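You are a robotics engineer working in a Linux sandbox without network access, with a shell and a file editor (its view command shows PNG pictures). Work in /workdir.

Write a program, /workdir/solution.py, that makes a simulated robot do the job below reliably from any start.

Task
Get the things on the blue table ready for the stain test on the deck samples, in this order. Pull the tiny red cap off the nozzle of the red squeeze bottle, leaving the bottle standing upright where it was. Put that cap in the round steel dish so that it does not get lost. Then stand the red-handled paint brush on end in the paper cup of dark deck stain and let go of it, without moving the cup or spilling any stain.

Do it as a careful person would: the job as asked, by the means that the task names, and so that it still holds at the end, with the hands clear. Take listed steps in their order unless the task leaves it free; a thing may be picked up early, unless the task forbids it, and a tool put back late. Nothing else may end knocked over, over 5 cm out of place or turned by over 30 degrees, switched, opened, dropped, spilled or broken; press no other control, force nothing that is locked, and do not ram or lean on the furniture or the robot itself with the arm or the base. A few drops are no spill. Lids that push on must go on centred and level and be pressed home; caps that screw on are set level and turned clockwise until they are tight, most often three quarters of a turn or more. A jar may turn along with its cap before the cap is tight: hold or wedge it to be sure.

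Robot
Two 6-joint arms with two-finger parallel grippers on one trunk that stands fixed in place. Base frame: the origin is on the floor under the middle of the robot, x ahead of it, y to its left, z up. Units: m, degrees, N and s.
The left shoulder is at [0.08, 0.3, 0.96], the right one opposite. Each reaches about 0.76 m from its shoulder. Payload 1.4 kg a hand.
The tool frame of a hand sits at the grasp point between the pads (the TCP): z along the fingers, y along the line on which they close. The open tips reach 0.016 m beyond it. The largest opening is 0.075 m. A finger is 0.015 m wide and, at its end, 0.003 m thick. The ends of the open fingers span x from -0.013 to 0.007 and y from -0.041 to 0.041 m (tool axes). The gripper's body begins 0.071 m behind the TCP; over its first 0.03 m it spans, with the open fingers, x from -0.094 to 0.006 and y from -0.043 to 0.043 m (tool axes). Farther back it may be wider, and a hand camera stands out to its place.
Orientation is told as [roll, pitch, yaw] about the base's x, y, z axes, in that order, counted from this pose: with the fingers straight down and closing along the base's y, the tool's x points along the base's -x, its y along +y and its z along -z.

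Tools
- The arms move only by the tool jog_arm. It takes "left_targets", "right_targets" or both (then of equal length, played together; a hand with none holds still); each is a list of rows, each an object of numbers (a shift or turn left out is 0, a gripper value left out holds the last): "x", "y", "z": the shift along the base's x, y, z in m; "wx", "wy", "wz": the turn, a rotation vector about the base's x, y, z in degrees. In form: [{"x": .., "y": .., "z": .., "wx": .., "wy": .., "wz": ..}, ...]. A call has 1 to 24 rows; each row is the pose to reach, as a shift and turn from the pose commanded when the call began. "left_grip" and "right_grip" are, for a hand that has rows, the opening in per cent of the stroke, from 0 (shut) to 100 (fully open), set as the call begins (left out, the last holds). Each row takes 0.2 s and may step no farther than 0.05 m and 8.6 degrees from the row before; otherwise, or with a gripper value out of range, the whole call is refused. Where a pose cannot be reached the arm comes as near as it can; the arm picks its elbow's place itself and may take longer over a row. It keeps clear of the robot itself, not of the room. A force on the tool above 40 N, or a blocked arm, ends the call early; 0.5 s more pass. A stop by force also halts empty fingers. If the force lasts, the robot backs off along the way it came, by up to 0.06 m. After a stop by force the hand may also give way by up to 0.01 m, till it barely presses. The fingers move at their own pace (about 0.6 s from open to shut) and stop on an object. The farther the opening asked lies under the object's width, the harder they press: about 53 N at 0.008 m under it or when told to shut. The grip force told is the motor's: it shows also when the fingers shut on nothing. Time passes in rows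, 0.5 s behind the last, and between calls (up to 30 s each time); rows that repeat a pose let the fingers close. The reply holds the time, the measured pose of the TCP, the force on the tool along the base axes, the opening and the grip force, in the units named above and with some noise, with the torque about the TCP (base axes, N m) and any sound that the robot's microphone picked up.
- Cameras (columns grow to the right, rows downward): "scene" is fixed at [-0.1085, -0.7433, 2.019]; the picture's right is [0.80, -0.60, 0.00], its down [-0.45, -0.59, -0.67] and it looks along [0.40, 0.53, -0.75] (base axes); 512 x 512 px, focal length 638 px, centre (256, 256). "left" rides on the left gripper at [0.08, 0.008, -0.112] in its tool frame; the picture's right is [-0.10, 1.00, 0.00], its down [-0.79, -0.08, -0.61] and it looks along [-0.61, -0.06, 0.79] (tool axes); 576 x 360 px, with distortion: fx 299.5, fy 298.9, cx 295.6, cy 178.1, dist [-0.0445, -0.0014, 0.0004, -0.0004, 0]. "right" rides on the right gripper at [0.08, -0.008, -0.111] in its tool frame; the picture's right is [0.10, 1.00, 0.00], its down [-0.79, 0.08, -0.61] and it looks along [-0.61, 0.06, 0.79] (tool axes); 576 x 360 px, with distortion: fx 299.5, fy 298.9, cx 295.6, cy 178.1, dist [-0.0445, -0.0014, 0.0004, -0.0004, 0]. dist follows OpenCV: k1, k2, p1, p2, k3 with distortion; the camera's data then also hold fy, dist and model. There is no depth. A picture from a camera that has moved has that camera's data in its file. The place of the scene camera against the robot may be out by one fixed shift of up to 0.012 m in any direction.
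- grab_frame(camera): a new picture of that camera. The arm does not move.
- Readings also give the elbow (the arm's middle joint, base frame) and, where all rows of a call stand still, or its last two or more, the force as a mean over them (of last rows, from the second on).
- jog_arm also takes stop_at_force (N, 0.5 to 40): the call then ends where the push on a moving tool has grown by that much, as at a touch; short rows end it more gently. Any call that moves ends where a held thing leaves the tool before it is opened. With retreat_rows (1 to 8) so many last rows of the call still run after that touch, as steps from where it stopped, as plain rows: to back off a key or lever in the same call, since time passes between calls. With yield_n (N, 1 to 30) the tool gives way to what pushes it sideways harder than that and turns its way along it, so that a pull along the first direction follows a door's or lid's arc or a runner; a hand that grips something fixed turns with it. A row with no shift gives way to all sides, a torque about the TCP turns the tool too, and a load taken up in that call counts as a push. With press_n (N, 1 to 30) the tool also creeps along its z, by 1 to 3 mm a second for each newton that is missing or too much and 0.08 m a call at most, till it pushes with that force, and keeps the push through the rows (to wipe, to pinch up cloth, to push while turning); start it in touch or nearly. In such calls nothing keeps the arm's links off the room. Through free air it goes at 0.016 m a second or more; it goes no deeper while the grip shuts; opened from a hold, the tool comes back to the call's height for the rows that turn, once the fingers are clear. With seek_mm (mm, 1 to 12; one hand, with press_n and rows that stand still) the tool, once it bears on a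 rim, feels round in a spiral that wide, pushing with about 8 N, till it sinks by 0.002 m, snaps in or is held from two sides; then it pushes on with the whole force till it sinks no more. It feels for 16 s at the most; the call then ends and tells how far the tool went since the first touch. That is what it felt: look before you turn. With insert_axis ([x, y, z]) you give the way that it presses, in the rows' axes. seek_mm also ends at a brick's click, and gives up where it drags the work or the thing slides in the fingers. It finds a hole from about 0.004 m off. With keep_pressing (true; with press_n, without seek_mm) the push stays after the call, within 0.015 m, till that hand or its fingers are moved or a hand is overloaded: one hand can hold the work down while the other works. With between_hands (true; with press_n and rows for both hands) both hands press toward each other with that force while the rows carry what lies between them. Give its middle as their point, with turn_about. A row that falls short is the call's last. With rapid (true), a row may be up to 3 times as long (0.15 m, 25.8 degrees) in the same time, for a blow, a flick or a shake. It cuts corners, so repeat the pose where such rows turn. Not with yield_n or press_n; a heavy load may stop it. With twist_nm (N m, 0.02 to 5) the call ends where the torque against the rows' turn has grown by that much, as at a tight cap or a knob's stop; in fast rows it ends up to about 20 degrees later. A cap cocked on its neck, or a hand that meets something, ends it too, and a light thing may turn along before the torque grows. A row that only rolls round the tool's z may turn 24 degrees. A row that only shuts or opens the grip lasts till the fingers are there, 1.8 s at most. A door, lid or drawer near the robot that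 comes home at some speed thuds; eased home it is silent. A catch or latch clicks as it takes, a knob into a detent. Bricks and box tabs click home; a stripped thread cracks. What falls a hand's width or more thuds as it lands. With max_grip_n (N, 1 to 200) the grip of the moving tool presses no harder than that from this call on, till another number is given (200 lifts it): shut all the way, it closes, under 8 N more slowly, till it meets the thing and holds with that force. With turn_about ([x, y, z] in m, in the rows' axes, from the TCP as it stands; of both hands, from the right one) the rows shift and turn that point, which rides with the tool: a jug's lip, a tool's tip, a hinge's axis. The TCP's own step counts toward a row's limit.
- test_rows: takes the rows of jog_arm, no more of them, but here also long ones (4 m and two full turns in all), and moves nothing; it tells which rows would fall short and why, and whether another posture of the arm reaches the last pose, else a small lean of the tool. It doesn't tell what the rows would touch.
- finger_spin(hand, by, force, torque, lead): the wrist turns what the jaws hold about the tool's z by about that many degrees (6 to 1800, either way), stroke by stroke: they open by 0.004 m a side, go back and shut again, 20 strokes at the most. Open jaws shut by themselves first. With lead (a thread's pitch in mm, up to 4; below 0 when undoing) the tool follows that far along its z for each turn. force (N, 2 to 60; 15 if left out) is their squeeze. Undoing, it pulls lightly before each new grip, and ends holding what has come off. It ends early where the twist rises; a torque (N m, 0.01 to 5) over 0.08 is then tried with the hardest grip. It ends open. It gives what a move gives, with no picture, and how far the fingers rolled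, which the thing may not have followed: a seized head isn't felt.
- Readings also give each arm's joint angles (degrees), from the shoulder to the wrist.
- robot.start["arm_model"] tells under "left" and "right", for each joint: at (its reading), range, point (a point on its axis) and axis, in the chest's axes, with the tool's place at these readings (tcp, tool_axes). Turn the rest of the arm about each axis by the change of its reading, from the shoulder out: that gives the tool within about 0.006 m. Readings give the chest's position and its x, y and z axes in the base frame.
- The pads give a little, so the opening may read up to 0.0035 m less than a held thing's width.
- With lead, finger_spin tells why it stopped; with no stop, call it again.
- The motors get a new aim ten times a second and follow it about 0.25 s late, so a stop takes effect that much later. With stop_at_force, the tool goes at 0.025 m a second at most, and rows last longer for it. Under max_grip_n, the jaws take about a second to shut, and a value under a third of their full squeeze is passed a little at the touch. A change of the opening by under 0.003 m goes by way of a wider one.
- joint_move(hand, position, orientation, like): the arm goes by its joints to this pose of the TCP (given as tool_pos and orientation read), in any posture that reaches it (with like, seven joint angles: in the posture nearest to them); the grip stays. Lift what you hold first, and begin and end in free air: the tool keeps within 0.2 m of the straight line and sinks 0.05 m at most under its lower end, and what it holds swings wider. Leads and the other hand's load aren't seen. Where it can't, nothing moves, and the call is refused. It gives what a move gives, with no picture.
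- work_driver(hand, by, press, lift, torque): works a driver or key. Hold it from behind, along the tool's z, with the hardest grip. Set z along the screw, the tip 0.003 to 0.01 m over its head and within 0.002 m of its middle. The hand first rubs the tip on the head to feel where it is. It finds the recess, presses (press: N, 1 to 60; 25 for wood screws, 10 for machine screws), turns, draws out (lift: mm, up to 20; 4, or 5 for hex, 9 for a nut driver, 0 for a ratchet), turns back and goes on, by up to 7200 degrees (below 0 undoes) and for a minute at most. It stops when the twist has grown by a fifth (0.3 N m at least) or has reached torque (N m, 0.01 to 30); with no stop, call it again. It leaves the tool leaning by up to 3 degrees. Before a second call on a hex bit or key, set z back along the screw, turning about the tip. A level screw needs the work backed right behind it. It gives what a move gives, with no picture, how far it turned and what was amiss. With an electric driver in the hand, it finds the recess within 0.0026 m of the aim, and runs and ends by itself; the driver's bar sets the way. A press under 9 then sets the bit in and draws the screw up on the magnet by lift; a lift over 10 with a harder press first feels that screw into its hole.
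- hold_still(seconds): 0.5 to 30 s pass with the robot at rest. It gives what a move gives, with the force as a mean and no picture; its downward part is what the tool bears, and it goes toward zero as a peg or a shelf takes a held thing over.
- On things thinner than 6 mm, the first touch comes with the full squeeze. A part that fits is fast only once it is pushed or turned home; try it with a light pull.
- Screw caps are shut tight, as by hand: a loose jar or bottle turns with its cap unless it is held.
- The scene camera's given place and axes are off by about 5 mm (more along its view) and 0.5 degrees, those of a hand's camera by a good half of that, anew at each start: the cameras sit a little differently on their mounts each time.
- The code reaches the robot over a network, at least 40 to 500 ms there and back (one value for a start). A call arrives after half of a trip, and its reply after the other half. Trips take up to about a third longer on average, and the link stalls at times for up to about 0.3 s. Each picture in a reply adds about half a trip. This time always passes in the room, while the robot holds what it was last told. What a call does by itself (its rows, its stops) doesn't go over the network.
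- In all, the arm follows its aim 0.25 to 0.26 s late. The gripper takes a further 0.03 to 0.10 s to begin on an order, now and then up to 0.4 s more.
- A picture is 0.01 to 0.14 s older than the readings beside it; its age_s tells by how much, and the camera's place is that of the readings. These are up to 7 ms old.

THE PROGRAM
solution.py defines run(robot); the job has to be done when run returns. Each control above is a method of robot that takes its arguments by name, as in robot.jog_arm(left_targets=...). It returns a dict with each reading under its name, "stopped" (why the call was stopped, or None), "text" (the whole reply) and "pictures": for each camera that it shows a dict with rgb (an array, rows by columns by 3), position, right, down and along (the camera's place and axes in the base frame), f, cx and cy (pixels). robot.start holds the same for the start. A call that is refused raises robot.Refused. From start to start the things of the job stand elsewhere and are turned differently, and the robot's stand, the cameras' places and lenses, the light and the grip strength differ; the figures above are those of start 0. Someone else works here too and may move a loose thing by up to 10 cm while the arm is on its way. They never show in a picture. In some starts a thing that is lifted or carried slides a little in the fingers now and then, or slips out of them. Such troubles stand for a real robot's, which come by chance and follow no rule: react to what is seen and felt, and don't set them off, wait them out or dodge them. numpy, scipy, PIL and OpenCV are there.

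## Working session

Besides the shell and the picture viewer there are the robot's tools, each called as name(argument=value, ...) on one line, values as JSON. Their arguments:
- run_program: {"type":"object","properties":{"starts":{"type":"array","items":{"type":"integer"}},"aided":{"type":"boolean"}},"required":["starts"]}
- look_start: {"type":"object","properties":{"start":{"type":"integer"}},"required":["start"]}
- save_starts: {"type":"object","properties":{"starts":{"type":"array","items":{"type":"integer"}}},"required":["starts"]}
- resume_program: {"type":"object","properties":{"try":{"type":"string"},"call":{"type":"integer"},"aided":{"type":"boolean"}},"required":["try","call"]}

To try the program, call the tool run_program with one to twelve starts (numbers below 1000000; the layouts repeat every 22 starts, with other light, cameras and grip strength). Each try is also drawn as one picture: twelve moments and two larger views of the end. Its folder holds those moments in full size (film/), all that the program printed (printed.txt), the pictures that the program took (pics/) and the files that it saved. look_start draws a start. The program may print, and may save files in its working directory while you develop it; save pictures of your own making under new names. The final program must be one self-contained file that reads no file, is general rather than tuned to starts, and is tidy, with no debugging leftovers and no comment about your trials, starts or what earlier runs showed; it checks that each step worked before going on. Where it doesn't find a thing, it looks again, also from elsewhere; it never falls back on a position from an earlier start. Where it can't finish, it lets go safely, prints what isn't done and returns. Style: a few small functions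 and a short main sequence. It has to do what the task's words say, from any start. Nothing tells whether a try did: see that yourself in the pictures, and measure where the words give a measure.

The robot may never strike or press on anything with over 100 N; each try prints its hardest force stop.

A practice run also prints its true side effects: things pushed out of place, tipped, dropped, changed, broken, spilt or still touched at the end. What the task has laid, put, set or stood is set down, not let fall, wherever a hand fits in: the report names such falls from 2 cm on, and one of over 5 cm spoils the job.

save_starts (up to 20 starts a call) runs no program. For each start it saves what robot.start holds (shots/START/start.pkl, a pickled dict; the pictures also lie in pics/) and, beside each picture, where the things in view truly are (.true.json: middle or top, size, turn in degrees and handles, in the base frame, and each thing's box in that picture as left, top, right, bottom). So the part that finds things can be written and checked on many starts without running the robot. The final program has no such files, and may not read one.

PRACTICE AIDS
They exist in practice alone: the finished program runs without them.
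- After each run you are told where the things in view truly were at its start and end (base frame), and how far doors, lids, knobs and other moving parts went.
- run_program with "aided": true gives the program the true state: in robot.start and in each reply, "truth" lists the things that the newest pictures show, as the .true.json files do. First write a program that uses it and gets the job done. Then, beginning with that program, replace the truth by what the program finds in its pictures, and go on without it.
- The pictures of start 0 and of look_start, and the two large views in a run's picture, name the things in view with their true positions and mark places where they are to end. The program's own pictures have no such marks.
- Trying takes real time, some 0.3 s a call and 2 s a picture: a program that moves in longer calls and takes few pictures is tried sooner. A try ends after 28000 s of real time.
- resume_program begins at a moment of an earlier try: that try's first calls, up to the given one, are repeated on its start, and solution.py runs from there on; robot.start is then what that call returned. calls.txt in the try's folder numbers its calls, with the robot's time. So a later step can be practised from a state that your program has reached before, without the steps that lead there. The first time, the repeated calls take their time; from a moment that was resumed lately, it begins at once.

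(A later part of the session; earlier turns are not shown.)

```bash
cd /workdir; cat src/f_plans.py src/g_steps.py; cat dev/debug.py dev/ed.py
```

```text
# ---------------------------------------------------------------- planning

ROOM, AMPLE = 0.012, 0.035
DISH_FLOOR = 0.017


def choose(options, what):
    """The best of (room, cost, plan) options: room counts up to what is ample, less the cost."""
    options = [(min(room, AMPLE) - cost, plan) for room, cost, plan in options if room > ROOM]
    if not options:
        raise Trouble(f"no way to reach {what}")
    return max(options, key=lambda option: option[0])[1]


def reach(arm, poses):
    return [arm.ik(T, margin=MARGIN) for T in poses]


def standoff(arm, T, distance):
    """The pose that points at T's place from that far, leaning no more than the arm's reach needs."""
    across = turn(arm.bearing(place(T)) * Z) @ Y
    for lean in range(0, 50, 7):
        back = nudge(T, rotation=-lean * DEG * across) @ pose(-distance * Z)
        if arm.ik(back, margin=MARGIN) is not None:
            break
    return back


def cap_approach(bottle, yaw, pitch):
    """Tool poses that close in on the cap from the side; the last has it between the fingertips."""
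    at = apply(bottle.pose(), 0.219 * Z) - aim(yaw, pitch) @ [0.001, 0, 0.005]
    ahead = turn(yaw * Z) @ X
    return [pose(at - back * ahead, aim(yaw, pitch - dip * DEG)) for back, dip in ((0.16, 30), (0.08, 15), (0.03, 0), (0, 0))]


def low_over(point, R):
    """The tool pose with axes R that has the lowest corner of the fingertips at a point's height, over it."""
    return pose(point - R @ [0, 0, 0.016] + 0.0065 * abs(R[2, 0]) * Z, R)


def plan_dish(bench, arm):
    """Options for the tool's axes when it sets the cap down in the dish."""
    for off, pitch in itertools.product((0, -20, 20, -40, 40), (20, 30, 40)):
        R = aim(arm.bearing(place(bench.dish.pose())) + off * DEG, pitch * DEG)
        T = low_over(place(bench.dish.pose()) + DISH_FLOOR * Z, R)
        room = bench.room(arm, reach(arm, [T, standoff(arm, T, 0.11)]), [bench.dish], at_work=True)
        yield room, 1e-4 * (abs(off) + abs(pitch - 25)), R


def plan_cap(bench):
    """Options for the arm, its heading and its pitch when it pulls the cap."""
    for arm in bench.arms:
        to_dish = max(room for room, _, _ in plan_dish(bench, arm))
        for off, pitch in itertools.product((0, -15, 15, -30, 30), (80, 90, 100, 110)):
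            yaw = arm.bearing(place(bench.bottle.pose())) + off * DEG
            poses = cap_approach(bench.bottle, yaw, pitch * DEG)
            postures = reach(arm, poses + [nudge(poses[-1], 0.05 * Z)])
            room = min(bench.room(arm, postures, [bench.bottle]), to_dish)
            if room > 0:
                stretch = max(50 - postures[-1][2] / DEG, 0)
                yield room, 1e-4 * (abs(off) + 3 * abs(pitch - 90) + 5 * stretch), (arm, yaw, pitch * DEG)


def handle_grasp(brush, tilt, flipped=False):
    """The tool pose that grips the lying brush (pose) by its neck, the fingers tilted toward the bristles."""
    yaw = heading(brush[:3, 2])
    R = aim(yaw + np.pi, tilt) if flipped else aim(yaw, -tilt)
    return low_over(apply(brush, 0.15 * Z) * [1, 1, 0] + (TABLE + 0.0005) * Z + 0.007 * R[:, 2] * [1, 1, 0], R)


def upright(cup, yaw, height, lean=0.0):
    """Pose of the brush with its tip that high over the middle of the cup, leaning toward yaw."""
    return pose(apply(cup.pose(), height * Z), turn((yaw + np.pi) * Z) @ turn(-lean * Y))


def plan_dip(bench, arm, held):
    """Options for the heading in which the arm lowers the brush (at held in the tool frame) into the cup."""
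    for off in (0, -15, 15, -30, 30):
        yaw = arm.bearing(place(bench.cup.pose())) + off * DEG
        poses = [upright(bench.cup, yaw, *stage) @ inv(held) for stage in ((HOVER, 0), (FLOOR, 0), (FLOOR, LEAN))]
        poses.append(nudge(poses[-1], turn(yaw * Z) @ WITHDRAW))
        yield bench.room(arm, reach(arm, poses), at_work=True), 1e-4 * abs(off), yaw


def grasp_room(bench, arm, T):
    q = arm.ik(T, margin=MARGIN)
    if q is None:
        return -1
    return bench.room(arm, [q, raised(q, 15 * DEG)] + reach(arm, [standoff(arm, T, 0.11)]), at_work=True)


def plan_brush(bench, brush):
    """Options for the arm and the tilt with which it takes the brush (pose) to stand it in the cup."""
    for arm, tilt in itertools.product(bench.arms, (0, 7, 14, 24, -7, -14)):
        T = handle_grasp(brush, tilt * DEG)
        room = grasp_room(bench, arm, T)
        if room > 0:
            room = min(room, max(room for room, _, _ in plan_dip(bench, arm, inv(T) @ brush)))
            yield room, 2e-4 * abs(tilt - 4) + 0.01 * (arm.side == "left"), (arm, tilt * DEG)


def plan_turn(bench):
    """Options for laying the brush down again where it can be taken with its bristles toward the hand's camera."""
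    grasps = list(itertools.product(bench.arms, np.array([0, -15, 15, -30, 30, -45, 45]) * DEG, (False, True)))
    grasps = [(grasp_room(bench, grasp[0], handle_grasp(bench.brush.pose(), *grasp[1:])), grasp) for grasp in grasps]
    for spot, yaw in itertools.product(grid((0, 1), (0.2, 0.05)) + [0.42, -0.22], (-120, -90, 90, 120)):
        laid = lying(spot, yaw * DEG)
        free = bench.gaps(apply(laid, np.linspace(0, 0.22, 8)[:, None] * Z), 0.04).min()
        if free > ROOM:
            free = min(free, max([min(room, AMPLE) - cost for room, cost, _ in plan_brush(bench, laid)], default=-1))
        for room, (arm, tilt, flipped) in grasps:
            if min(room, free) > ROOM:
                room = min(room, free, grasp_room(bench, arm, handle_grasp(laid, tilt, flipped)))
                yield room, 0.03 * norm(spot - bench.brush.middle()[:2]) + 0.01 * abs(tilt), (arm, tilt, flipped, laid)


def plan_lookout(bench, arm, point):
    """Options for a posture from which the hand's camera sees the point and what is above it."""
    for off, pitch, distance in itertools.product((0, -20, 20, -40, 40), (30, 42, 55), (0.33, 0.39, 0.46)):
        R = aim(arm.bearing(point) + off * DEG, pitch * DEG)
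        eye = point - distance * R @ turn(-23 * DEG * Y) @ Z
        q = arm.ik(pose(eye - R @ place(arm.lens), R), margin=MARGIN)
        sight = bench.gaps(np.linspace(eye, point, 20), 0.02, [bench.cup, bench.dish]).min()
        yield min(bench.room(arm, [q]) - 0.02, sight), 1e-4 * (abs(off) + abs(pitch - 42)) + 0.05 * (distance - 0.33), q


# ---------------------------------------------------------------- the steps

HOVER, FLOOR = 0.14, 0.007  # heights of the brush's tip: clear of the cup's rim, and just over its bottom
LEAN, WITHDRAW = 11 * DEG, np.array([-0.08, 0, 0.03])


def take_hold(arm, thing, thinnest, thickest):
    arm.grip(0)
    if not thinnest < arm.width < thickest:
        raise Trouble(f"the fingers missed the {thing.name}")
    thing.put(thing.pose(), arm)
    arm.load = thing


def let_go(arm, width):
    thing, arm.load = arm.load, None
    thing.put(thing.pose())
    arm.grip(width)


def lift(arm):
    arm.follow([raised(arm.posture(), 14 * DEG)], 0.015)


def set_down(arm, T, width):
    """Lower the load until the tool is at T, and let go of it."""
    arm.move(nudge(T, 0.012 * Z), within=0.004)
    arm.move(T, pace=0.005, within=0.003)
    let_go(arm, width)


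def tug(arm):
    """Pull upward by degrees, holding the yielding wrist to its pose, until the hand rises."""
    start = arm.tool()
    for _ in range(20):
        arm.move(nudge(start, (place(arm.tool())[2] - place(start)[2] + 0.004) * Z), pace=0.003)
        if place(arm.tool())[2] > place(start)[2] + 0.009:
            return
    raise Trouble("the cap does not come off")


def pull_cap(bench):
    bottle = bench.bottle
    bench.require(bottle)
    arm, yaw, pitch = choose(plan_cap(bench), "the cap")
    arm.grip(0.045)
    bench.travel(arm, arm.ik(cap_approach(bottle, yaw, pitch)[0]))
    for stage in (1, 2, 3, 3):
        bench.watch(bottle, arm)
        arm.move(cap_approach(bottle, yaw, pitch)[stage], within=0.002 if stage == 3 else 0.005)
    bench.cap.put(bottle.pose() @ pose(0.213 * Z))
    take_hold(arm, bench.cap, 0.004, 0.012)
    tug(arm)
    bottle.shape = BOTTLE
    arm.move(nudge(cap_approach(bottle, yaw, pitch)[3], 0.025 * Z))
    arm.look()
    arm.move(nudge(cap_approach(bottle, yaw, pitch)[1], 0.02 * Z))
    bench.watch(bottle, arm)


def cap_in_dish(bench, view):
    middle = apply(bench.dish.pose(), DISH_FLOOR * Z)
    return (norm(red_specks(view, middle[2]) - middle, axis=1) < 0.065).any()


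def put_cap_in_dish(bench):
    arm = bench.cap.holder
    if not arm:
        raise Trouble("cap lost")
    bench.require(bench.dish)
    R = choose(plan_dish(bench, arm), "the dish")

    def target():
        return low_over(apply(bench.dish.pose(), DISH_FLOOR * Z), R)

    bench.travel(arm, arm.ik(standoff(arm, target(), 0.11)), 0.025)
    bench.watch(bench.dish, arm)
    set_down(arm, target(), 0.04)
    arm.move(standoff(arm, target(), 0.11))
    if not any(cap_in_dish(bench, view) for view in bench.watch(bench.dish, arm)):
        raise Trouble("the cap is not seen in the dish")
    bench.travel(arm, PARK)


def pick_brush(bench, arm, tilt, flipped=False):
    def target():
        return handle_grasp(bench.brush.pose(), tilt, flipped)

    arm.grip(0.06)
    bench.travel(arm, arm.ik(standoff(arm, target(), 0.11)))
    bench.watch(bench.brush, arm)
    arm.move(standoff(arm, target(), 0.035), within=0.005)
    bench.watch(bench.brush, arm)
    arm.move(nudge(target(), 0.008 * Z), within=0.003)
    bench.watch(bench.brush, arm)
    arm.move(target(), pace=0.005, within=0.0025)
    take_hold(arm, bench.brush, 0.014, 0.034)
    lift(arm)


def turn_brush(bench):
    arm, tilt, flipped, laid = choose(plan_turn(bench), "the brush")
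    pick_brush(bench, arm, tilt, flipped)
    T = laid @ inv(bench.brush.local())
    bench.travel(arm, raised(arm.ik(T), 12 * DEG), 0.025)
    set_down(arm, T, 0.06)
    bench.brush.put(laid)
    lift(arm)
    bench.travel(arm, PARK)
    bench.require(bench.brush)


def fetch_brush(bench):
    bench.require(bench.brush)
    if not any(room > ROOM for room, _, _ in plan_brush(bench, bench.brush.pose())):
        turn_brush(bench)
    pick_brush(bench, *choose(plan_brush(bench, bench.brush.pose()), "the brush"))


def dip_brush(bench):
    """Lower the held brush into the cup while the other hand's camera and the scene camera watch both."""
    brush, cup, arm = bench.brush, bench.cup, bench.brush.holder
    watcher = bench.other(arm)
    bench.refresh()
    yaw = choose(plan_dip(bench, arm, brush.local()), "the cup")

    def target(height, lean=0.0):
        return upright(cup, yaw, height, lean) @ inv(brush.local())

    bench.travel(arm, arm.ik(target(HOVER)), 0.025)
    bench.travel(watcher, choose(plan_lookout(bench, watcher, apply(cup.pose(), 0.11 * Z)), "a view of the cup"))
    for shape, height in ((BRUSH, 0.125), (BRUSH, 0.08), (HANDLE, 0.04), (HANDLE, 0.015), (HANDLE, FLOOR)):
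        views, brush.shape = bench.watch(cup, watcher) + [arm.look()], shape
        seen, brush.shape = bench.locate(brush, views, arm), BRUSH
        if not seen:
            raise Trouble("the brush is not seen over the cup")
        arm.move(target(height), pace=0.008, within=0.002)
    arm.move(target(FLOOR, LEAN), pace=0.006)
    let_go(arm, OPEN)
    brush.put(None)
    arm.move(nudge(arm.tool(), turn(yaw * Z) @ WITHDRAW))
    bench.travel(arm, PARK)
    return bench.watch(cup, watcher)


def brush_in_cup(bench, view):
    """Whether the view shows the handle rising from the cup."""
    leans = [upright(bench.cup, yaw * DEG, FLOOR, lean * DEG) for yaw in range(0, 360, 15) for lean in (4, 14, 19, 24)]
    poses = [T @ pose(R=turn(spin * DEG * Z)) for T in leans for spin in (0, 60, 120)]
    return search(view, HANDLE, poses, grid((0.012, 0.004), (0.012, 0.004), (0, 1)))[0] > 0.6


def stand_brush(bench):
    if not bench.brush.holder:
        if bench.brush.T is None and brush_in_cup(bench, bench.scene.look()):
            return
        fetch_brush(bench)
    if not any(brush_in_cup(bench, view) for view in dip_brush(bench)):
        raise Trouble("the brush is not seen standing in the cup")


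def stand_clear(bench):
    """Lift the hands away from the things, and park those that hold nothing."""
    for arm in bench.arms:
        if not arm.load and arm.width < 0.04:
            arm.grip(0.045)
        if bench.room(arm, [arm.posture()]) < 0.03:
            lift(arm)
    for arm in bench.arms:
        if not arm.load and norm(arm.posture() - PARK) > 0.2:
            bench.travel(arm, PARK)


def run(robot):
    bench = Bench(robot)
    steps = [(pull_cap, "pull the cap off the bottle"), (put_cap_in_dish, "put the cap in the dish"),
             (stand_brush, "stand the brush in the cup")]
    bench.survey()
    tries = 0
    while steps and tries < 4:
        try:
            if tries:
                stand_clear(bench)
            steps[0][0](bench)
            steps, tries = steps[1:], 0
        except (Trouble, robot.Refused) as trouble:
            print(f"Could not yet {steps[0][1]}: {trouble}.")
            tries += 1
    stand_clear(bench)
    print("Not done: " + ", ".join(name for _, name in steps) + "." if steps else "All done.")


import pickle, sys, traceback
np.set_printoptions(precision=2, suppress=True, linewidth=200)
_LOG = []
_F = open("trace.txt", "w")
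def _p(*a): print(*a, file=_F, flush=True)
def _who(n=2):
    f = sys._getframe(n); names = []
    while f and f.f_code.co_name != "_run": names.append(f.f_code.co_name); f = f.f_back
    return "/".join(n for n in names[::-1] if n[0] not in "_<" and n != "run")
def _bare(r): return dict(r, pictures={c: {a: b for a, b in p.items() if a != "rgb"} for c, p in r.get("pictures", {}).items()})
class _Proxy:
    def __init__(s, r): s.r, s.start, s.Refused, s.n, s.last = r, r.start, r.Refused, 0, r.start; _LOG.append(("start", {}, _bare(r.start)))
    def __getattr__(s, name):
        def call(**k):
            r = getattr(s.r, name)(**k); s.n += 1; _LOG.append((name, k, _bare(r)))
            if "clock" in r: s.last = r
            odd = {a: b for a, b in r.items() if a in ("heard", "stopped") and b or "reach" in a}
            if odd: _p(s.n, "!!", _who(), odd)
            return r
        return call
_fit, _move, _grip, _run, _init = fit, Arm.move, Arm.grip, run, Trouble.__init__
def fit(views, things, parts, slack=12):
    m0 = [t.middle() for t in things]
    r = _fit(views, things, parts, slack)
    _p(_R.n, _who(), [t.name for t in things], r.round(2).tolist(), "d", [((t.middle() - m) * 1000).round(1).tolist() for t, m in zip(things, m0)],
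       *[(p.error / DEG).round(1) for p in parts if isinstance(p, Arm)], *[(p.error[:3] * 1000).round(1) for p in parts if type(p) in (Part, SceneCamera)],
       *[t.middle().round(4).tolist() for t in things if len(views) > 3], *[((p.error[:3]*1000).round(1), (p.error[3:]/DEG).round(1)) for p in things if p.holder and p.name != "finger"])
    return r
def move(s, T, *a, **k):
    n = _R.n; _move(s, T, *a, **k)
    _p(_R.n, _who(), s.side, "calls", _R.n - n, "miss", ((place(s.tool()) - place(T)) * 1000).round(1), (turn_vector(s.tool()[:3, :3] @ T[:3, :3].T) / DEG).round(1), "F", _R.last[s.side + "_force"], "t", _R.last["clock"], "w", s.width)
def grip(s, w, **k):
    _grip(s, w, **k); _p(_R.n, _who(), s.side, "grip", w, s.width, _R.last[s.side + "_grip_force"])
_bic, _rs = brush_in_cup, red_specks
def brush_in_cup(b, v):
    r = _bic(b, v); _p(_R.n, "brush_in_cup", r); return r
def red_specks(v, h):
    r = _rs(v, h); _p(_R.n, "specks", r.round(3).tolist()); return r
def _trouble(s, *a):
    _init(s, *a); _p(_R.n, "TROUBLE", _who(), *a); print("at call", _R.n, end=": ")
Arm.move, Arm.grip, Trouble.__init__ = move, grip, _trouble
def run(robot):
    global _R
    _R = _Proxy(robot)
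    try: _run(_R)
    except Exception: traceback.print_exc(file=sys.stdout, limit=-4)
    finally:
        if type(robot).__name__ != "Replay": pickle.dump(_LOG, open("log.pkl", "wb"))
def sub(f,*pairs):
    p='/workdir/src/'+f if not f.startswith('dev') else '/workdir/'+f
    s=open(p).read()
    for a,b in zip(pairs[::2],pairs[1::2]):
        assert a in s,(f,a)
        s=s.replace(a,b)
    open(p,'w').write(s)
def between(f,a,b,new):
    p='/workdir/src/'+f; s=open(p).read(); i=s.index(a); j=s.index(b,i) if b else len(s)
    open(p,'w').write(s[:i]+new+s[j:])
```

```bash
cd /workdir; cat dev/e7.py; echo; cat dev/e6.py; for d in 013 014 015 016; do echo == $d; ls runs/${d}_start44; cat runs/${d}_start44/printed.txt | cut -c1-200 | head -60; done
```

```text
SIDE='left'; MODE='@M'
def rd(r):
    roll, pitch, yaw = np.array(r[SIDE+"_orientation"]) * DEG
    return pose(r[SIDE+"_tool_pos"], turn(yaw * Z) @ turn(pitch * Y) @ turn(roll * X) @ aim(0, 0))
def run(robot):
    r=robot.start
    T0=rd(r); fwd=unit(T0[:3,2]*[1,1,0]); side=np.cross(Z,fwd)
    for k in range(12):
        T=rd(r); a=k+1
        G={'roll':nudge(T0,rotation=fwd*1.5*a*DEG),'pitch':nudge(T0,rotation=-side*1.5*a*DEG),'side':nudge(T0,side*.001*a),'twist':nudge(T0,rotation=Z*3*a*DEG)}[MODE]
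        d=place(G)-place(T); d[2]=.002; w=turn_vector(G[:3,:3]@T[:3,:3].T)/DEG
        rows=[dict(zip(('x','y','z','wx','wy','wz'),(np.r_[d,w]*s).tolist())) for s in (.5,1)]
        r=robot.jog_arm(**{SIDE+'_targets':rows}); T=rd(r)
        g2=robot.grab_frame(camera=SIDE)
        t=[(t['centre'],t.get('tilt'),t.get('yaw')) for t in g2['truth'] if t['name'][:5] in('red s','nozzl')]
        print(k,((place(T)-place(T0))*1000).round(1),(turn_vector(T[:3,:3]@T0[:3,:3].T)/DEG).round(1),r[SIDE+'_force'][2],r[SIDE+'_grip_width'],r.get('heard',''),t)
        if r.get('heard') or r['stopped']: break

SIDE='left'
def rd(r):
    roll, pitch, yaw = np.array(r[SIDE+"_orientation"]) * DEG
    return pose(r[SIDE+"_tool_pos"], turn(yaw * Z) @ turn(pitch * Y) @ turn(roll * X) @ aim(0, 0))
def run(robot):
    r=robot.start
    T0=rd(r)
    for k in range(16):
        T=rd(r); d=place(T0)-place(T); d[2]=.007; w=turn_vector(T0[:3,:3]@T[:3,:3].T)/DEG
        rows=[dict(zip(('x','y','z','wx','wy','wz'),(np.r_[d,w]*s).tolist())) for s in (.5,1)]
        r=robot.jog_arm(**{SIDE+'_targets':rows}); T=rd(r)
        g2=robot.grab_frame(camera=SIDE)
        t=[(t['centre'],t.get('tilt')) for t in g2['truth'] if t['name'][:5] in('red s','nozzl')]
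        print(k,((place(T)-place(T0))*1000).round(1),(turn_vector(T[:3,:3]@T0[:3,:3].T)/DEG).round(1),r[SIDE+'_force'][2],r[SIDE+'_grip_width'],r.get('heard',''),t)
        if r.get('heard') or r['stopped']: break
== 013
calls.txt
film
film.png
pics
printed.txt
solution.py
0 [ 0.4 -0.5  0.2] [0.2 0.5 0.1] -2.6 0.0075  [([0.728, 0.015, 1.007], 0), ([0.729, 0.015, 1.119], 1)]
1 [ 0.9 -0.2  1.2] [ 0.2  0.8 -0. ] -3.5 0.0075  [([0.728, 0.015, 1.007], 1), ([0.729, 0.014, 1.119], 1)]
2 [ 1.6 -0.4  1.1] [0.4 1.3 0.1] -3.1 0.0075  [([0.728, 0.015, 1.007], 1), ([0.73, 0.014, 1.119], 2)]
3 [ 1.7 -0.7  0.9] [0.6 1.3 0.1] -3.4 0.0075  [([0.728, 0.015, 1.007], 1), ([0.73, 0.014, 1.12], 2)]
4 [ 0.7 -0.2  1.8] [0.4 0.8 0.1] -1.4 0.0075  [([0.728, 0.015, 1.007], 1), ([0.729, 0.015, 1.119], 1)]
5 [1.1 0.  2.2] [0.3 0.8 0.2] -3.0 0.0075  [([0.728, 0.015, 1.007], 1), ([0.73, 0.015, 1.119], 1)]
6 [ 1.8 -0.3  2.5] [ 0.5  1.2 -0.2] -4.7 0.0075  [([0.728, 0.015, 1.007], 1), ([0.73, 0.014, 1.12], 2)]
7 [ 1.3 -0.8  5.2] [ 0.2  0.8 -0.1] -3.9 0.0075  [([0.728, 0.015, 1.009], 1), ([0.73, 0.014, 1.122], 1)]
8 [1.7 0.4 6.4] [ 0.3  0.6 -0. ] -3.7 0.0075  [([0.728, 0.016, 1.01], 1), ([0.73, 0.015, 1.123], 1)]
9 [ 1.  -1.2  8.2] [ 0.1  0.3 -0.1] -5.1 0.0075  [([0.728, 0.015, 1.012], 1), ([0.73, 0.015, 1.125], 1)]
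10 [-3.6  1.9 41.8] [-1.7 -4.2  0. ] -3.3 0.009  [([0.732, 0.014, 1.007], 0), ([0.732, 0.014, 1.119], 0)]
11 [-5.7  1.6 65.2] [-2.6 -6.2 -0. ] 0.4 0.0002  [([0.732, 0.014, 1.006], 0), ([0.732, 0.014, 1.119], 0)]
== 014
calls.txt
film
film.png
pics
printed.txt
solution.py
0 [-0.1 -0.2  0.2] [ 0.8 -0.1  0. ] -1.0 0.0075  [([0.728, 0.015, 1.007], 0, -180.0), ([0.728, 0.015, 1.119], 1, -180.0)]
1 [-0.3 -1.1  0.6] [ 2.4 -0.8 -0.2] -1.6 0.0075  [([0.727, 0.014, 1.007], 0, 180.0), ([0.728, 0.014, 1.119], 2, -180.0)]
2 [-0.1 -1.4  0.9] [ 4.2 -1.4 -0.3] -4.6 0.0075  [([0.728, 0.014, 1.007], 0, 179.0), ([0.728, 0.013, 1.119], 4, -180.0)]
3 [ 0.  -1.6  0.6] [ 5.5 -1.8 -0.4] -2.1 0.0072  [([0.728, 0.014, 1.007], 1, 179.0), ([0.728, 0.013, 1.119], 4, 180.0)]
4 [ 0.  -0.7  0.8] [ 6.9 -2.5  0.1] 0.3 0.0072  [([0.728, 0.015, 1.007], 0, 178.0), ([0.728, 0.014, 1.119], 5, 180.0)]
5 [ 0.  -1.   0.7] [ 8.2 -3.1 -0.3] -1.8 0.0071  [([0.728, 0.015, 1.007], 1, 178.0), ([0.728, 0.013, 1.119], 6, 179.0)]
6 [ 0.1 -1.1  0.8] [ 9.7 -3.8 -0.2] -2.7 0.0071  [([0.729, 0.015, 1.007], 1, 177.0), ([0.728, 0.013, 1.119], 6, 178.0)]
7 [ 0.6 -0.1  0.3] [11.4 -4.3  0. ] -2.2 0.0072  [([0.729, 0.016, 0.995], None, None), ([0.73, 0.017, 1.119], 7, 178.0)]
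8 [1.  1.6 0.6] [12.2 -4.8 -0.3] -1.4 0.0072  [([0.73, 0.016, 0.995], None, None), ([0.729, 0.015, 1.119], 8, 178.0)]
9 [0.7 1.  0.5] [13.8 -5.4 -0.1] -2.3 0.0076  [([0.73, 0.017, 0.995], None, None), ([0.729, 0.015, 1.119], 9, 179.0)]
10 [0.7 0.5 0.5] [15.  -6.  -0.2] -2.8 0.0076  [([0.73, 0.017, 0.995], None, None), ([0.729, 0.014, 1.119], 10, 179.0)]
11 [ 0.7 -0.1 -0.2] [16.5 -6.5  0.1] -3.9 0.0076  [([0.73, 0.017, 0.995], None, None), ([0.729, 0.014, 1.119], 12, 180.0)]
== 015
calls.txt
film
film.png
pics
printed.txt
solution.py
0 [-0.6 -1.3  0.6] [-0.1  0.3  2.3] -2.4 0.0075  [([0.728, 0.015, 1.007], 0, -180.0), ([0.729, 0.016, 1.119], 0, -177.0)]
1 [-0.6  0.8  0. ] [0.3 0.4 5.9] -0.9 0.0075  [([0.728, 0.016, 1.007], 0, -180.0), ([0.728, 0.016, 1.119], 1, -174.0)]
2 [ 1.  -0.7  0.6] [0.3 0.4 9. ] -1.6 0.0075  [([0.729, 0.015, 1.007], 1, -179.0), ([0.73, 0.016, 1.119], 1, -171.0)]
3 [ 1.1 -0.9  0.9] [ 0.   0.3 12.4] -1.6 0.0075  [([0.729, 0.016, 1.007], 1, -178.0), ([0.731, 0.017, 1.12], 1, -167.0)]
4 [-0.3 -0.2  0.6] [ 0.5  0.3 14.5] 0.1 0.0075  [([0.729, 0.016, 1.007], 1, -176.0), ([0.729, 0.017, 1.119], 1, -165.0)]
5 [1.2 1.8 0.5] [-0.  -0.2 18.2] -2.2 0.0075  [([0.731, 0.018, 1.007], 1, -172.0), ([0.73, 0.019, 1.119], 2, -161.0)]
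6 [0.9 0.4 0.7] [ 0.6  0.1 21.5] -2.6 0.0075  [([0.731, 0.019, 1.007], 1, -168.0), ([0.73, 0.019, 1.119], 1, -157.0)]
7 [0.6 1.4 0.9] [ 0.2  0.2 24.3] -2.6 0.0075  [([0.731, 0.021, 1.007], 1, -164.0), ([0.73, 0.021, 1.119], 1, -154.0)]
8 [0.7 0.7 1. ] [ 0.6  0.  27.1] -3.3 0.0075  [([0.731, 0.022, 1.007], 0, -162.0), ([0.73, 0.021, 1.119], 1, -151.0)]
9 [  2.6  -0.9 -10.4] [ 1.6  1.4 30.5] -2.8 0.0075  [([0.73, 0.021, 1.007], 1, -158.0), ([0.73, 0.02, 1.119], 1, -147.0)]
10 [-6.   4.5 22.5] [-2.6 -3.  32.7] 0.0 0.0075  [([0.73, 0.021, 1.007], 1, -158.0), ([0.731, 0.02, 1.119], 1, -145.0)]
11 [-1.5  1.6  0.5] [-0.2 -0.9 32.7] -1.3 0.0075  [([0.733, 0.021, 1.007], 1, -158.0), ([0.732, 0.019, 1.12], 1, -145.0)]
== 016
calls.txt
film
film.png
pics
printed.txt
solution.py
0 [0.  0.3 0.2] [-0.   0.   0.1] -1.1 0.0075  [([0.728, 0.015, 1.007], 0, -180.0), ([0.728, 0.015, 1.119], 0, -180.0)]
1 [0.3 0.6 0.2] [ 0.1 -0.  -0.1] -1.0 0.0075  [([0.728, 0.015, 1.007], 0, 180.0), ([0.728, 0.015, 1.119], 0, 180.0)]
2 [1.7 1.7 0.6] [ 0.4  0.6 -0.2] -3.7 0.0075  [([0.728, 0.016, 1.007], 1, 180.0), ([0.729, 0.016, 1.119], 1, 180.0)]
3 [1.6 2.  1. ] [ 0.3  0.5 -0.1] -0.6 0.0075  [([0.728, 0.016, 1.007], 1, 180.0), ([0.73, 0.016, 1.119], 1, 180.0)]
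4 [1.7 4.2 1. ] [-0.2  0.2 -0. ] 0.1 0.0075  [([0.728, 0.017, 1.007], 1, 180.0), ([0.73, 0.019, 1.12], 0, 180.0)]
5 [2.5 5.2 1. ] [-0.2  0.2 -0.2] -0.7 0.0075  [([0.729, 0.017, 1.007], 1, 180.0), ([0.73, 0.019, 1.12], 0, 180.0)]
6 [2.9 6.1 1. ] [-0.1  0.2 -0.1] -1.8 0.0075  [([0.729, 0.018, 1.007], 2, 180.0), ([0.731, 0.02, 1.12], 0, 180.0)]
7 [2.9 6.6 1.2] [-0.1  0.2 -0.1] -1.9 0.0075  [([0.729, 0.018, 1.007], 2, 180.0), ([0.731, 0.021, 1.12], 0, 180.0)]
8 [3.3 7.5 1.6] [-0.1  0.2 -0. ] -2.1 0.0075  [([0.729, 0.018, 1.007], 2, -180.0), ([0.731, 0.021, 1.12], 0, -180.0)]
9 [3.6 8.9 1.5] [-0.1  0.2  0.1] -2.1 0.0075  [([0.73, 0.019, 1.007], 2, -179.0), ([0.732, 0.023, 1.12], 0, -179.0)]
10 [ 4.8 10.4  1.1] [0.3 0.3 0.1] -3.2 0.0075  [([0.732, 0.023, 1.007], 1, -179.0), ([0.733, 0.024, 1.12], 0, -179.0)]
11 [ 5.6 12.4  1.6] [ 0.1  0.4 -0. ] -3.2 0.0075  [([0.732, 0.024, 1.007], 2, -179.0), ([0.734, 0.026, 1.12], 0, -179.0)]
```

```bash
cd /workdir; for d in 012_start44 012_start52 012_start46; do echo == $d; cat runs/$d/trace.txt | cut -c1-220 | grep -v survey | head -50; done
```

```text
== 012_start44
20 pull_cap/require/refresh/locate ['bottle'] [[1.0]] d [[0.0, -0.0, 0.0]]
20 pull_cap/require/refresh/locate ['dish'] [[1.0]] d [[-0.2, -0.3, 0.0]]
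20 pull_cap/require/refresh/locate ['cup'] [[1.0]] d [[-0.0, -0.0, 0.0]]
20 pull_cap/require/refresh/locate ['brush'] [[0.94]] d [[0.1, 0.1, 0.0]]
21 pull_cap left grip 0.045 0.045 0.1
24 pull_cap/watch/locate ['bottle'] [[0.97], [1.0]] d [[-0.0, -0.0, 0.0]] [ 0.6 -1.   0.9 -1.4 -0.5 -2.2]
26 pull_cap left calls 2 miss [ 0.9 -2.1  3.9] [-0.3 -0.7 -0.3] F [-2.0, 0.8, -0.9] t 50.9 w 0.045
28 pull_cap/watch/locate ['bottle'] [[1.0], [1.0]] d [[-0.0, 0.0, 0.0]] [ 0.6 -0.8  0.9 -1.4 -0.5 -2.4]
29 pull_cap left calls 1 miss [-1.4  0.2 -2.2] [0.3 0.6 0.1] F [-9.6, 3.7, -0.6] t 53.1 w 0.045
31 pull_cap/watch/locate ['bottle'] [[0.94], [1.0]] d [[-0.0, 0.0, 0.0]] [ 0.7 -0.5  0.8 -1.6 -0.6 -2.6]
33 pull_cap left calls 2 miss [ 0.1 -0.9 -0.2] [ 0.   0.1 -0. ] F [-9.5, 2.8, -0.2] t 55.7 w 0.045
35 pull_cap/watch/locate ['bottle'] [[0.88], [0.97]] d [[0.1, -0.1, 0.0]] [ 0.8 -0.6  0.9 -1.5 -0.7 -2.5]
36 pull_cap left calls 1 miss [-0.6 -1.3  0. ] [-0.   0.1 -0. ] F [-3.6, 1.6, -0.2] t 57.0 w 0.045
37 !! pull_cap/take_hold/grip/grip/jog {'heard': 'pop'}
37 pull_cap/take_hold left grip 0 0.0072 52.9
38 pull_cap/tug left calls 1 miss [ 1.1 -0.1 -4.3] [0.2 0.3 0. ] F [-9.0, 2.8, 0.4] t 59.9 w 0.0072
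39 !! pull_cap/tug/move/move/follow/jog {'heard': 'snap'}
39 pull_cap/tug left calls 1 miss [ 0.9 -0.2 -3.3] [0.2 0.5 0.1] F [-3.2, 0.3, -0.8] t 60.9 w 0.0072
40 pull_cap/tug left calls 1 miss [ 1.2 -0.1 -3.9] [ 0.2  0.5 -0. ] F [-8.1, 3.8, -1.7] t 61.9 w 0.0072
41 pull_cap/tug left calls 1 miss [ 1.1 -0.1 -3.9] [0.2 0.5 0.1] F [-4.2, 1.3, -1.3] t 62.9 w 0.0072
42 pull_cap/tug left calls 1 miss [ 0.5 -0.5 -3.7] [ 0.1  0.4 -0. ] F [-0.7, 0.6, -1.5] t 64.0 w 0.0072
43 pull_cap/tug left calls 1 miss [ 0.9 -0.1 -3.8] [ 0.2  0.4 -0. ] F [-1.8, -0.2, -2.2] t 65.0 w 0.0072
44 pull_cap/tug left calls 1 miss [ 0.6 -0.5 -3.8] [ 0.1  0.4 -0. ] F [-0.4, -0.3, -2.2] t 66.0 w 0.0072
45 pull_cap/tug left calls 1 miss [ 0.6 -0.1 -3.8] [ 0.1  0.4 -0. ] F [4.1, -3.1, -2.0] t 67.0 w 0.0072
46 pull_cap/tug left calls 1 miss [ 0.8 -0.  -4. ] [0.2 0.3 0. ] F [1.9, -0.5, -3.3] t 68.1 w 0.0072
47 pull_cap/tug left calls 1 miss [ 0.8 -0.3 -3.7] [0.3 0.4 0. ] F [0.2, -1.2, -2.6] t 69.1 w 0.0072
48 pull_cap/tug left calls 1 miss [ 0.5 -0.6 -3.4] [0.2 0.3 0. ] F [3.2, -1.8, -5.0] t 70.1 w 0.0072
49 pull_cap/tug left calls 1 miss [ 0.9 -0.1 -4.3] [0.2 0.5 0.1] F [0.5, -0.5, -3.6] t 71.2 w 0.0072
50 pull_cap/tug left calls 1 miss [ 0.7 -0.2 -3.7] [ 0.1  0.6 -0. ] F [3.5, -2.4, -3.6] t 72.2 w 0.0072
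51 pull_cap/tug left calls 1 miss [ 1.   0.2 -4. ] [ 0.2  0.7 -0. ] F [-5.7, 2.1, -5.4] t 73.2 w 0.0072
52 pull_cap/tug left calls 1 miss [ 1.  -0.  -3.8] [ 0.2  0.7 -0. ] F [-3.5, 1.0, -5.0] t 74.2 w 0.0072
53 pull_cap/tug left calls 1 miss [ 1.1 -0.2 -4.1] [ 0.3  0.7 -0. ] F [-6.5, 2.7, -5.6] t 75.2 w 0.0072
54 pull_cap/tug left calls 1 miss [ 1.  -0.3 -4. ] [0.3 0.8 0.1] F [-7.3, 2.6, -4.3] t 76.3 w 0.0072
55 pull_cap/tug left calls 1 miss [ 1.1 -0.5 -3.1] [0.3 0.6 0.1] F [-3.2, 1.9, -4.7] t 77.3 w 0.0072
56 pull_cap/tug left calls 1 miss [ 0.4 -0.8 -2.3] [0.2 0.3 0. ] F [-2.7, 1.5, -3.8] t 78.3 w 0.0072
57 pull_cap/tug left calls 1 miss [ 0.5 -0.  -3.1] [0.1 0.2 0.1] F [8.5, -3.0, -5.1] t 79.5 w 0.0072
57 TROUBLE pull_cap/tug the cap does not come off
58 !! stand_clear/lift/follow/jog {'stopped': 'stopped in row 9 (left hand): the held thing left the tool; the commanded pose is now the measured one', 'heard': 'pop, thud'}
58 TROUBLE stand_clear/lift/follow/jog the cap slipped out of the fingers
59 stand_clear left grip 0.045 0.0451 0.1
61 pull_cap/require/refresh/locate ['bottle'] [[0.97]] d [[-0.3, 0.2, 0.0]]
61 pull_cap/require/refresh/locate ['dish'] [[1.0]] d [[0.0, -0.0, 0.0]]
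61 pull_cap/require/refresh/locate ['cup'] [[1.0]] d [[-0.0, -0.0, 0.0]]
61 pull_cap/require/refresh/locate ['brush'] [[0.94]] d [[0.0, -0.0, 0.0]]
62 pull_cap left grip 0.045 0.0451 0.1
65 pull_cap/watch/locate ['bottle'] [[0.79], [0.97]] d [[0.0, -0.0, 0.0]] [ 0.6 -0.9  0.9 -1.5 -0.6 -2.4]
67 pull_cap left calls 2 miss [ 1.1 -0.1  0.8] [-0.1 -0.3  0.1] F [-4.9, 1.6, 2.3] t 99.3 w 0.0451
69 pull_cap/watch/locate ['bottle'] [[0.8], [0.97]] d [[-0.0, 0.1, 0.0]] [ 0.8 -0.7  0.8 -1.5 -0.7 -2.4]
70 pull_cap left calls 1 miss [-1.3 -1.7 -2.5] [0.1 0.3 0.1] F [-8.7, 2.2, -0.4] t 101.7 w 0.0451
72 pull_cap/watch/locate ['bottle'] [[0.84], [0.97]] d [[-0.0, 0.0, 0.0]] [ 0.7 -0.5  0.6 -1.5 -0.7 -2.4]
== 012_start52
20 pull_cap/require/refresh/locate ['bottle'] [[1.0]] d [[0.0, 0.2, 0.0]]
20 pull_cap/require/refresh/locate ['dish'] [[0.88]] d [[0.0, -0.3, 0.0]]
20 pull_cap/require/refresh/locate ['cup'] [[1.0]] d [[-0.1, 0.1, 0.0]]
20 pull_cap/require/refresh/locate ['brush'] [[0.98]] d [[0.3, 0.0, 0.0]]
21 pull_cap left grip 0.045 0.0452 0.1
24 pull_cap/watch/locate ['bottle'] [[0.97], [1.0]] d [[0.1, -0.0, 0.0]] [-0.  -0.5 -0.1  0.4 -0.2  0.1]
25 pull_cap left calls 1 miss [-0.6 -0.7 -0.4] [-0.1  0.4 -0.2] F [-5.9, 2.7, -3.8] t 54.6 w 0.0452
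27 pull_cap/watch/locate ['bottle'] [[0.95], [1.0]] d [[0.0, -0.0, 0.0]] [ 0.1 -0.5  0.2  0.7 -0.4  0.7]
30 pull_cap left calls 3 miss [-0.7 -0.9 -3.4] [ 0.1  0.2 -0. ] F [0.3, 0.2, 2.0] t 59.7 w 0.0452
32 pull_cap/watch/locate ['bottle'] [[0.92], [0.98]] d [[0.1, 0.0, 0.0]] [ 0.2 -0.9  0.6  0.9 -0.5  0.5]
34 pull_cap left calls 2 miss [ 0.7 -0.5  0.8] [0.2 0.1 0. ] F [-10.5, 2.4, -2.4] t 63.2 w 0.0452
36 pull_cap/watch/locate ['bottle'] [[0.87], [0.81]] d [[0.0, 0.2, 0.0]] [ 0.4 -0.7  0.7  0.6 -0.5  0.6]
37 pull_cap left calls 1 miss [ 0.7 -1.2 -0.3] [-0.1 -0.1 -0.1] F [1.9, -1.1, 0.8] t 65.3 w 0.0452
38 pull_cap/take_hold left grip 0 0.0074 55.4
39 pull_cap/tug left calls 1 miss [ 0.   0.1 -3.9] [0. 0. 0.] F [-1.4, -0.5, -0.3] t 68.3 w 0.0074
40 !! pull_cap/tug/move/move/follow/jog {'heard': 'pop'}
40 pull_cap/tug left calls 1 miss [-0.5 -0.3 -3.8] [0.2 0.5 0. ] F [-2.9, 0.4, -4.2] t 69.5 w 0.0074
41 !! pull_cap/tug/move/move/follow/jog {'heard': 'snap'}
41 pull_cap/tug left calls 1 miss [-0.4  0.  -3.8] [0.2 0.7 0. ] F [-1.7, 0.7, -1.9] t 70.7 w 0.0074
42 pull_cap/tug left calls 1 miss [-0.3  0.4 -3.7] [0.1 0.8 0. ] F [-3.4, 0.8, -3.4] t 71.9 w 0.0074
43 pull_cap/tug left calls 1 miss [-0.1  0.5 -4. ] [0.1 0.7 0. ] F [-2.8, 1.0, -1.9] t 73.2 w 0.0074
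44 pull_cap/tug left calls 1 miss [-0.2  0.4 -3.8] [0.1 0.7 0. ] F [-3.2, 1.2, -2.7] t 74.4 w 0.0074
45 pull_cap/tug left calls 1 miss [-0.2  0.2 -3.9] [0.3 0.7 0. ] F [-4.6, 1.2, -2.8] t 75.6 w 0.0074
46 pull_cap/tug left calls 1 miss [-0.3  0.1 -3.4] [0.2 0.6 0.1] F [3.7, -0.4, -0.6] t 76.8 w 0.0074
47 pull_cap/tug left calls 1 miss [-0.3 -0.2 -4.2] [0.2 0.6 0. ] F [-3.1, 1.6, -3.3] t 78.1 w 0.0074
48 pull_cap/tug left calls 1 miss [-0.5 -0.9 -3.7] [0.3 0.6 0. ] F [-6.3, 2.1, -4.9] t 79.3 w 0.0074
49 pull_cap/tug left calls 1 miss [ 0.5  0.  -4.2] [0.3 0.6 0.1] F [-7.5, 1.8, -4.2] t 80.5 w 0.0074
50 pull_cap/tug left calls 1 miss [ 0.5  0.  -3.8] [0.3 0.6 0.1] F [-8.5, 3.1, -5.8] t 81.7 w 0.0074
51 pull_cap/tug left calls 1 miss [ 0.4 -0.4 -3.7] [ 0.3  0.6 -0.3] F [-2.7, 0.7, -4.0] t 82.9 w 0.0074
52 pull_cap/tug left calls 1 miss [ 0.7 -0.3 -2.8] [ 0.2  0.4 -0.3] F [-3.3, 1.1, -3.7] t 84.2 w 0.0074
53 pull_cap/tug left calls 1 miss [ 0.7 -0.  -3.4] [0.1 0.4 0. ] F [-3.6, 1.3, -5.5] t 85.4 w 0.0074
54 pull_cap/tug left calls 1 miss [ 0.9 -0.  -1.8] [-0.   0.1  0.3] F [1.1, -1.1, -4.8] t 86.6 w 0.0074
55 pull_cap/tug left calls 1 miss [ 1.   0.1 -4. ] [ 0.  -0.   0.2] F [-2.7, 2.0, -5.0] t 87.8 w 0.0074
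56 TROUBLE pull_cap/tug/move/move/follow/jog the cap slipped out of the fingers
57 stand_clear left grip 0.045 0.0447 0.1
59 pull_cap/require/refresh/locate ['bottle'] [[1.0]] d [[1.5, 0.6, 0.0]]
59 pull_cap/require/refresh/locate ['dish'] [[0.88]] d [[-0.0, -0.0, 0.0]]
59 pull_cap/require/refresh/locate ['cup'] [[1.0]] d [[-0.0, 0.0, 0.0]]
59 pull_cap/require/refresh/locate ['brush'] [[0.97]] d [[0.0, 0.0, 0.0]]
60 pull_cap left grip 0.045 0.0447 0.0
63 pull_cap/watch/locate ['bottle'] [[0.97], [1.0]] d [[0.0, -0.0, 0.0]] [ 0.1 -0.9  0.4  0.4 -0.1  0.2]
64 pull_cap left calls 1 miss [-0.5 -0.   4.6] [-0.1 -0.5  0.1] F [1.8, -0.5, 1.5] t 107.4 w 0.0447
66 pull_cap/watch/locate ['bottle'] [[0.94], [1.0]] d [[0.1, -0.0, 0.0]] [ 0.1 -0.8  0.6  0.5 -0.3  0.6]
68 pull_cap left calls 2 miss [0.8 0.1 0.9] [-0.3 -0.3  0.1] F [-2.2, -0.8, 0.6] t 111.7 w 0.0447
70 pull_cap/watch/locate ['bottle'] [[0.92], [0.98]] d [[0.1, 0.0, 0.0]] [ 0.4 -0.9  0.8  0.5 -0.4  0.6]
72 pull_cap left calls 2 miss [-0.8  0.1 -1.4] [ 0.3  0.2 -0.1] F [-9.6, 2.8, -3.5] t 115.2 w 0.0447
74 pull_cap/watch/locate ['bottle'] [[0.9], [0.87]] d [[-0.0, -0.1, 0.0]] [ 0.5 -0.6  0.7  0.2 -0.3  0.6]
75 pull_cap left calls 1 miss [ 0.5 -0.2 -0.2] [ 0.1 -0.3  0. ] F [2.2, -0.7, 0.5] t 117.3 w 0.0447
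76 pull_cap/take_hold left grip 0 0.0074 55.2
77 !! pull_cap/tug/move/move/follow/jog {'heard': 'pop'}
== 012_start46
20 pull_cap/require/refresh/locate ['bottle'] [[1.0]] d [[0.0, -0.2, 0.0]]
20 pull_cap/require/refresh/locate ['dish'] [[1.0]] d [[-0.3, -0.6, 0.0]]
20 pull_cap/require/refresh/locate ['cup'] [[1.0]] d [[0.1, 0.1, 0.0]]
20 pull_cap/require/refresh/locate ['brush'] [[0.9]] d [[-0.3, 0.2, 0.0]]
21 pull_cap left grip 0.045 0.0449 0.1
24 pull_cap/watch/locate ['bottle'] [[0.94], [1.0]] d [[-0.0, 0.0, 0.0]] [ 0.8 -1.1  1.1 -1.2  0.2 -2.9]
26 pull_cap left calls 2 miss [1.  1.  0.5] [ 0.1 -0.  -0. ] F [-11.0, -0.8, -2.3] t 50.3 w 0.0449
28 pull_cap/watch/locate ['bottle'] [[1.0], [1.0]] d [[0.1, -0.0, 0.0]] [ 0.9 -1.1  1.3 -1.1  0.3 -2.5]
29 pull_cap left calls 1 miss [ 1.4 -1.1 -0.9] [-0.2  0.1 -0. ] F [-9.3, 0.7, 1.1] t 52.7 w 0.0449
31 pull_cap/watch/locate ['bottle'] [[0.83], [1.0]] d [[0.2, -0.1, 0.0]] [ 0.9 -1.4  1.8 -1.3  0.3 -2.3]
35 pull_cap left calls 4 miss [ 1.6  0.6 -9.4] [-0.   1.1 -0.1] F [8.6, -0.4, -1.3] t 57.2 w 0.0449
37 pull_cap/watch/locate ['bottle'] [[0.79], [0.88]] d [[0.2, 0.4, 0.0]] [ 1.1 -1.7  2.7 -1.4  0.2 -2.6]
40 pull_cap left calls 3 miss [-0.   0.7  1.2] [-0.3 -0.  -0.1] F [-2.6, -1.6, -4.0] t 60.3 w 0.0449
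41 pull_cap/take_hold left grip 0 0.0062 57.2
42 pull_cap/tug left calls 1 miss [ 0.4 -0.1 -3.7] [-0.   0.2 -0.1] F [-3.2, -0.7, -0.9] t 63.2 w 0.0062
43 pull_cap/tug left calls 1 miss [ 1.  -1.2 -3.9] [ 0.   0.7 -0.1] F [-8.9, 0.6, -1.7] t 64.2 w 0.0062
44 pull_cap/tug left calls 1 miss [ 0.9  0.6 -3.6] [-0.   0.7  0.2] F [-1.5, -0.4, -1.0] t 65.3 w 0.0062
45 pull_cap/tug left calls 1 miss [ 0.8  0.3 -3.5] [ 0.   0.7 -0. ] F [-2.7, -1.4, -2.5] t 66.3 w 0.0062
46 pull_cap/tug left calls 1 miss [ 0.8  0.6 -4. ] [-0.1  0.7 -0. ] F [-1.2, 0.0, -1.0] t 67.4 w 0.0062
47 pull_cap/tug left calls 1 miss [ 0.9  0.1 -4.1] [-0.1  0.7  0.1] F [0.2, -0.3, -1.1] t 68.5 w 0.0062
48 pull_cap/tug left calls 1 miss [ 0.7  0.5 -3.8] [-0.   0.7 -0. ] F [5.6, -0.3, -0.7] t 69.5 w 0.0062
49 pull_cap/tug left calls 1 miss [ 0.9  0.1 -4. ] [0.2 0.7 0. ] F [0.3, 0.3, -0.3] t 70.7 w 0.0062
50 pull_cap/tug left calls 1 miss [ 0.9  1.  -3.9] [-0.1  0.6  0.1] F [-6.7, -0.8, -1.1] t 71.7 w 0.0062
51 pull_cap/tug left calls 1 miss [ 0.7 -0.  -3.5] [-0.1  0.6  0.1] F [-0.1, 0.4, -2.6] t 72.8 w 0.0062
52 pull_cap/tug left calls 1 miss [ 0.7  0.1 -4.1] [-0.   0.5  0.1] F [-0.4, 0.3, -0.3] t 73.9 w 0.0062
53 !! pull_cap/tug/move/move/follow/jog {'heard': 'pop'}
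53 pull_cap/tug left calls 1 miss [-3.   0.9 21.8] [-0.1 -4.3  0.1] F [-5.8, -0.1, -1.6] t 74.9 w 0.0062
54 pull_cap left calls 1 miss [-6.1 -0.6 21. ] [-0.1 -3.4 -0. ] F [4.4, 0.9, -1.4] t 76.0 w 0.0062
56 pull_cap left calls 1 miss [ 2.9 -0.3  8.3] [ 0.2 -1.  -0.1] F [6.3, 0.4, 1.2] t 78.5 w 0.0062
58 pull_cap/watch/locate ['bottle'] [[0.14], [1.0]] d [[-1.1, 0.5, 0.0]] [ 1.  -1.9  2.6 -1.4  0.2 -2.6]
58 pull_cap/watch/locate/find ['bottle'] [[1.0]] d [[-2.5, -3.1, 0.0]]
58 pull_cap/watch/locate ['bottle'] [[0.14], [1.0]] d [[-0.0, -0.1, 0.0]] [ 1.  -1.9  2.6 -1.4  0.2 -2.6]
58 TROUBLE pull_cap/watch the bottle is not where the left hand looks for it
59 pull_cap/require/refresh/locate ['bottle'] [[1.0]] d [[-0.0, -0.0, 0.0]]
59 pull_cap/require/refresh/locate ['dish'] [[1.0]] d [[-0.0, 0.1, 0.0]]
59 pull_cap/require/refresh/locate ['cup'] [[1.0]] d [[0.0, 0.0, 0.0]]
59 pull_cap/require/refresh/locate ['brush'] [[0.89]] d [[0.0, -0.0, 0.0]]
60 !! pull_cap/grip/grip/jog {'heard': 'thud'}
60 pull_cap left grip 0.045 0.0454 0.0
63 pull_cap/watch/locate ['bottle'] [[0.7], [1.0]] d [[-0.0, -0.1, 0.0]] [ 0.9 -2.   2.4 -1.6  0.3 -2.7]
65 pull_cap left calls 2 miss [0.2 0.2 1.1] [-0.2  0.1 -0.1] F [-6.9, -0.2, -1.3] t 87.9 w 0.0454
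67 pull_cap/watch/locate ['bottle'] [[0.96], [1.0]] d [[0.0, 0.0, 0.0]] [ 1.  -1.8  2.4 -1.6  0.3 -2.5]
68 pull_cap left calls 1 miss [ 2.6  0.7 -0.5] [ 0.  -0.2 -0. ] F [-13.1, -0.9, 1.3] t 90.4 w 0.0454
70 pull_cap/watch/locate ['bottle'] [[0.82], [1.0]] d [[0.0, -0.3, 0.0]] [ 0.9 -1.6  2.3 -1.6  0.4 -2.3]
72 pull_cap left calls 2 miss [ 1.7 -0.1  0.2] [-0.1 -0.4  0.3] F [0.0, 0.4, 1.5] t 93.1 w 0.0454
74 pull_cap/watch/locate ['bottle'] [[0.84], [0.88]] d [[0.2, 0.4, 0.0]] [ 0.9 -1.8  2.8 -1.7  0.4 -2.3]
78 pull_cap left calls 4 miss [ 0.8 -0.6 -5.7] [ 0.1  0.6 -0. ] F [7.2, 0.4, -1.6] t 97.2 w 0.0454
79 TROUBLE pull_cap/take_hold/grip/grip/jog the cap slipped out of the fingers
80 stand_clear left grip 0.045 0.0445 0.0
83 pull_cap/require/refresh/locate ['bottle'] [[1.0]] d [[-0.3, -0.4, 0.0]]
```

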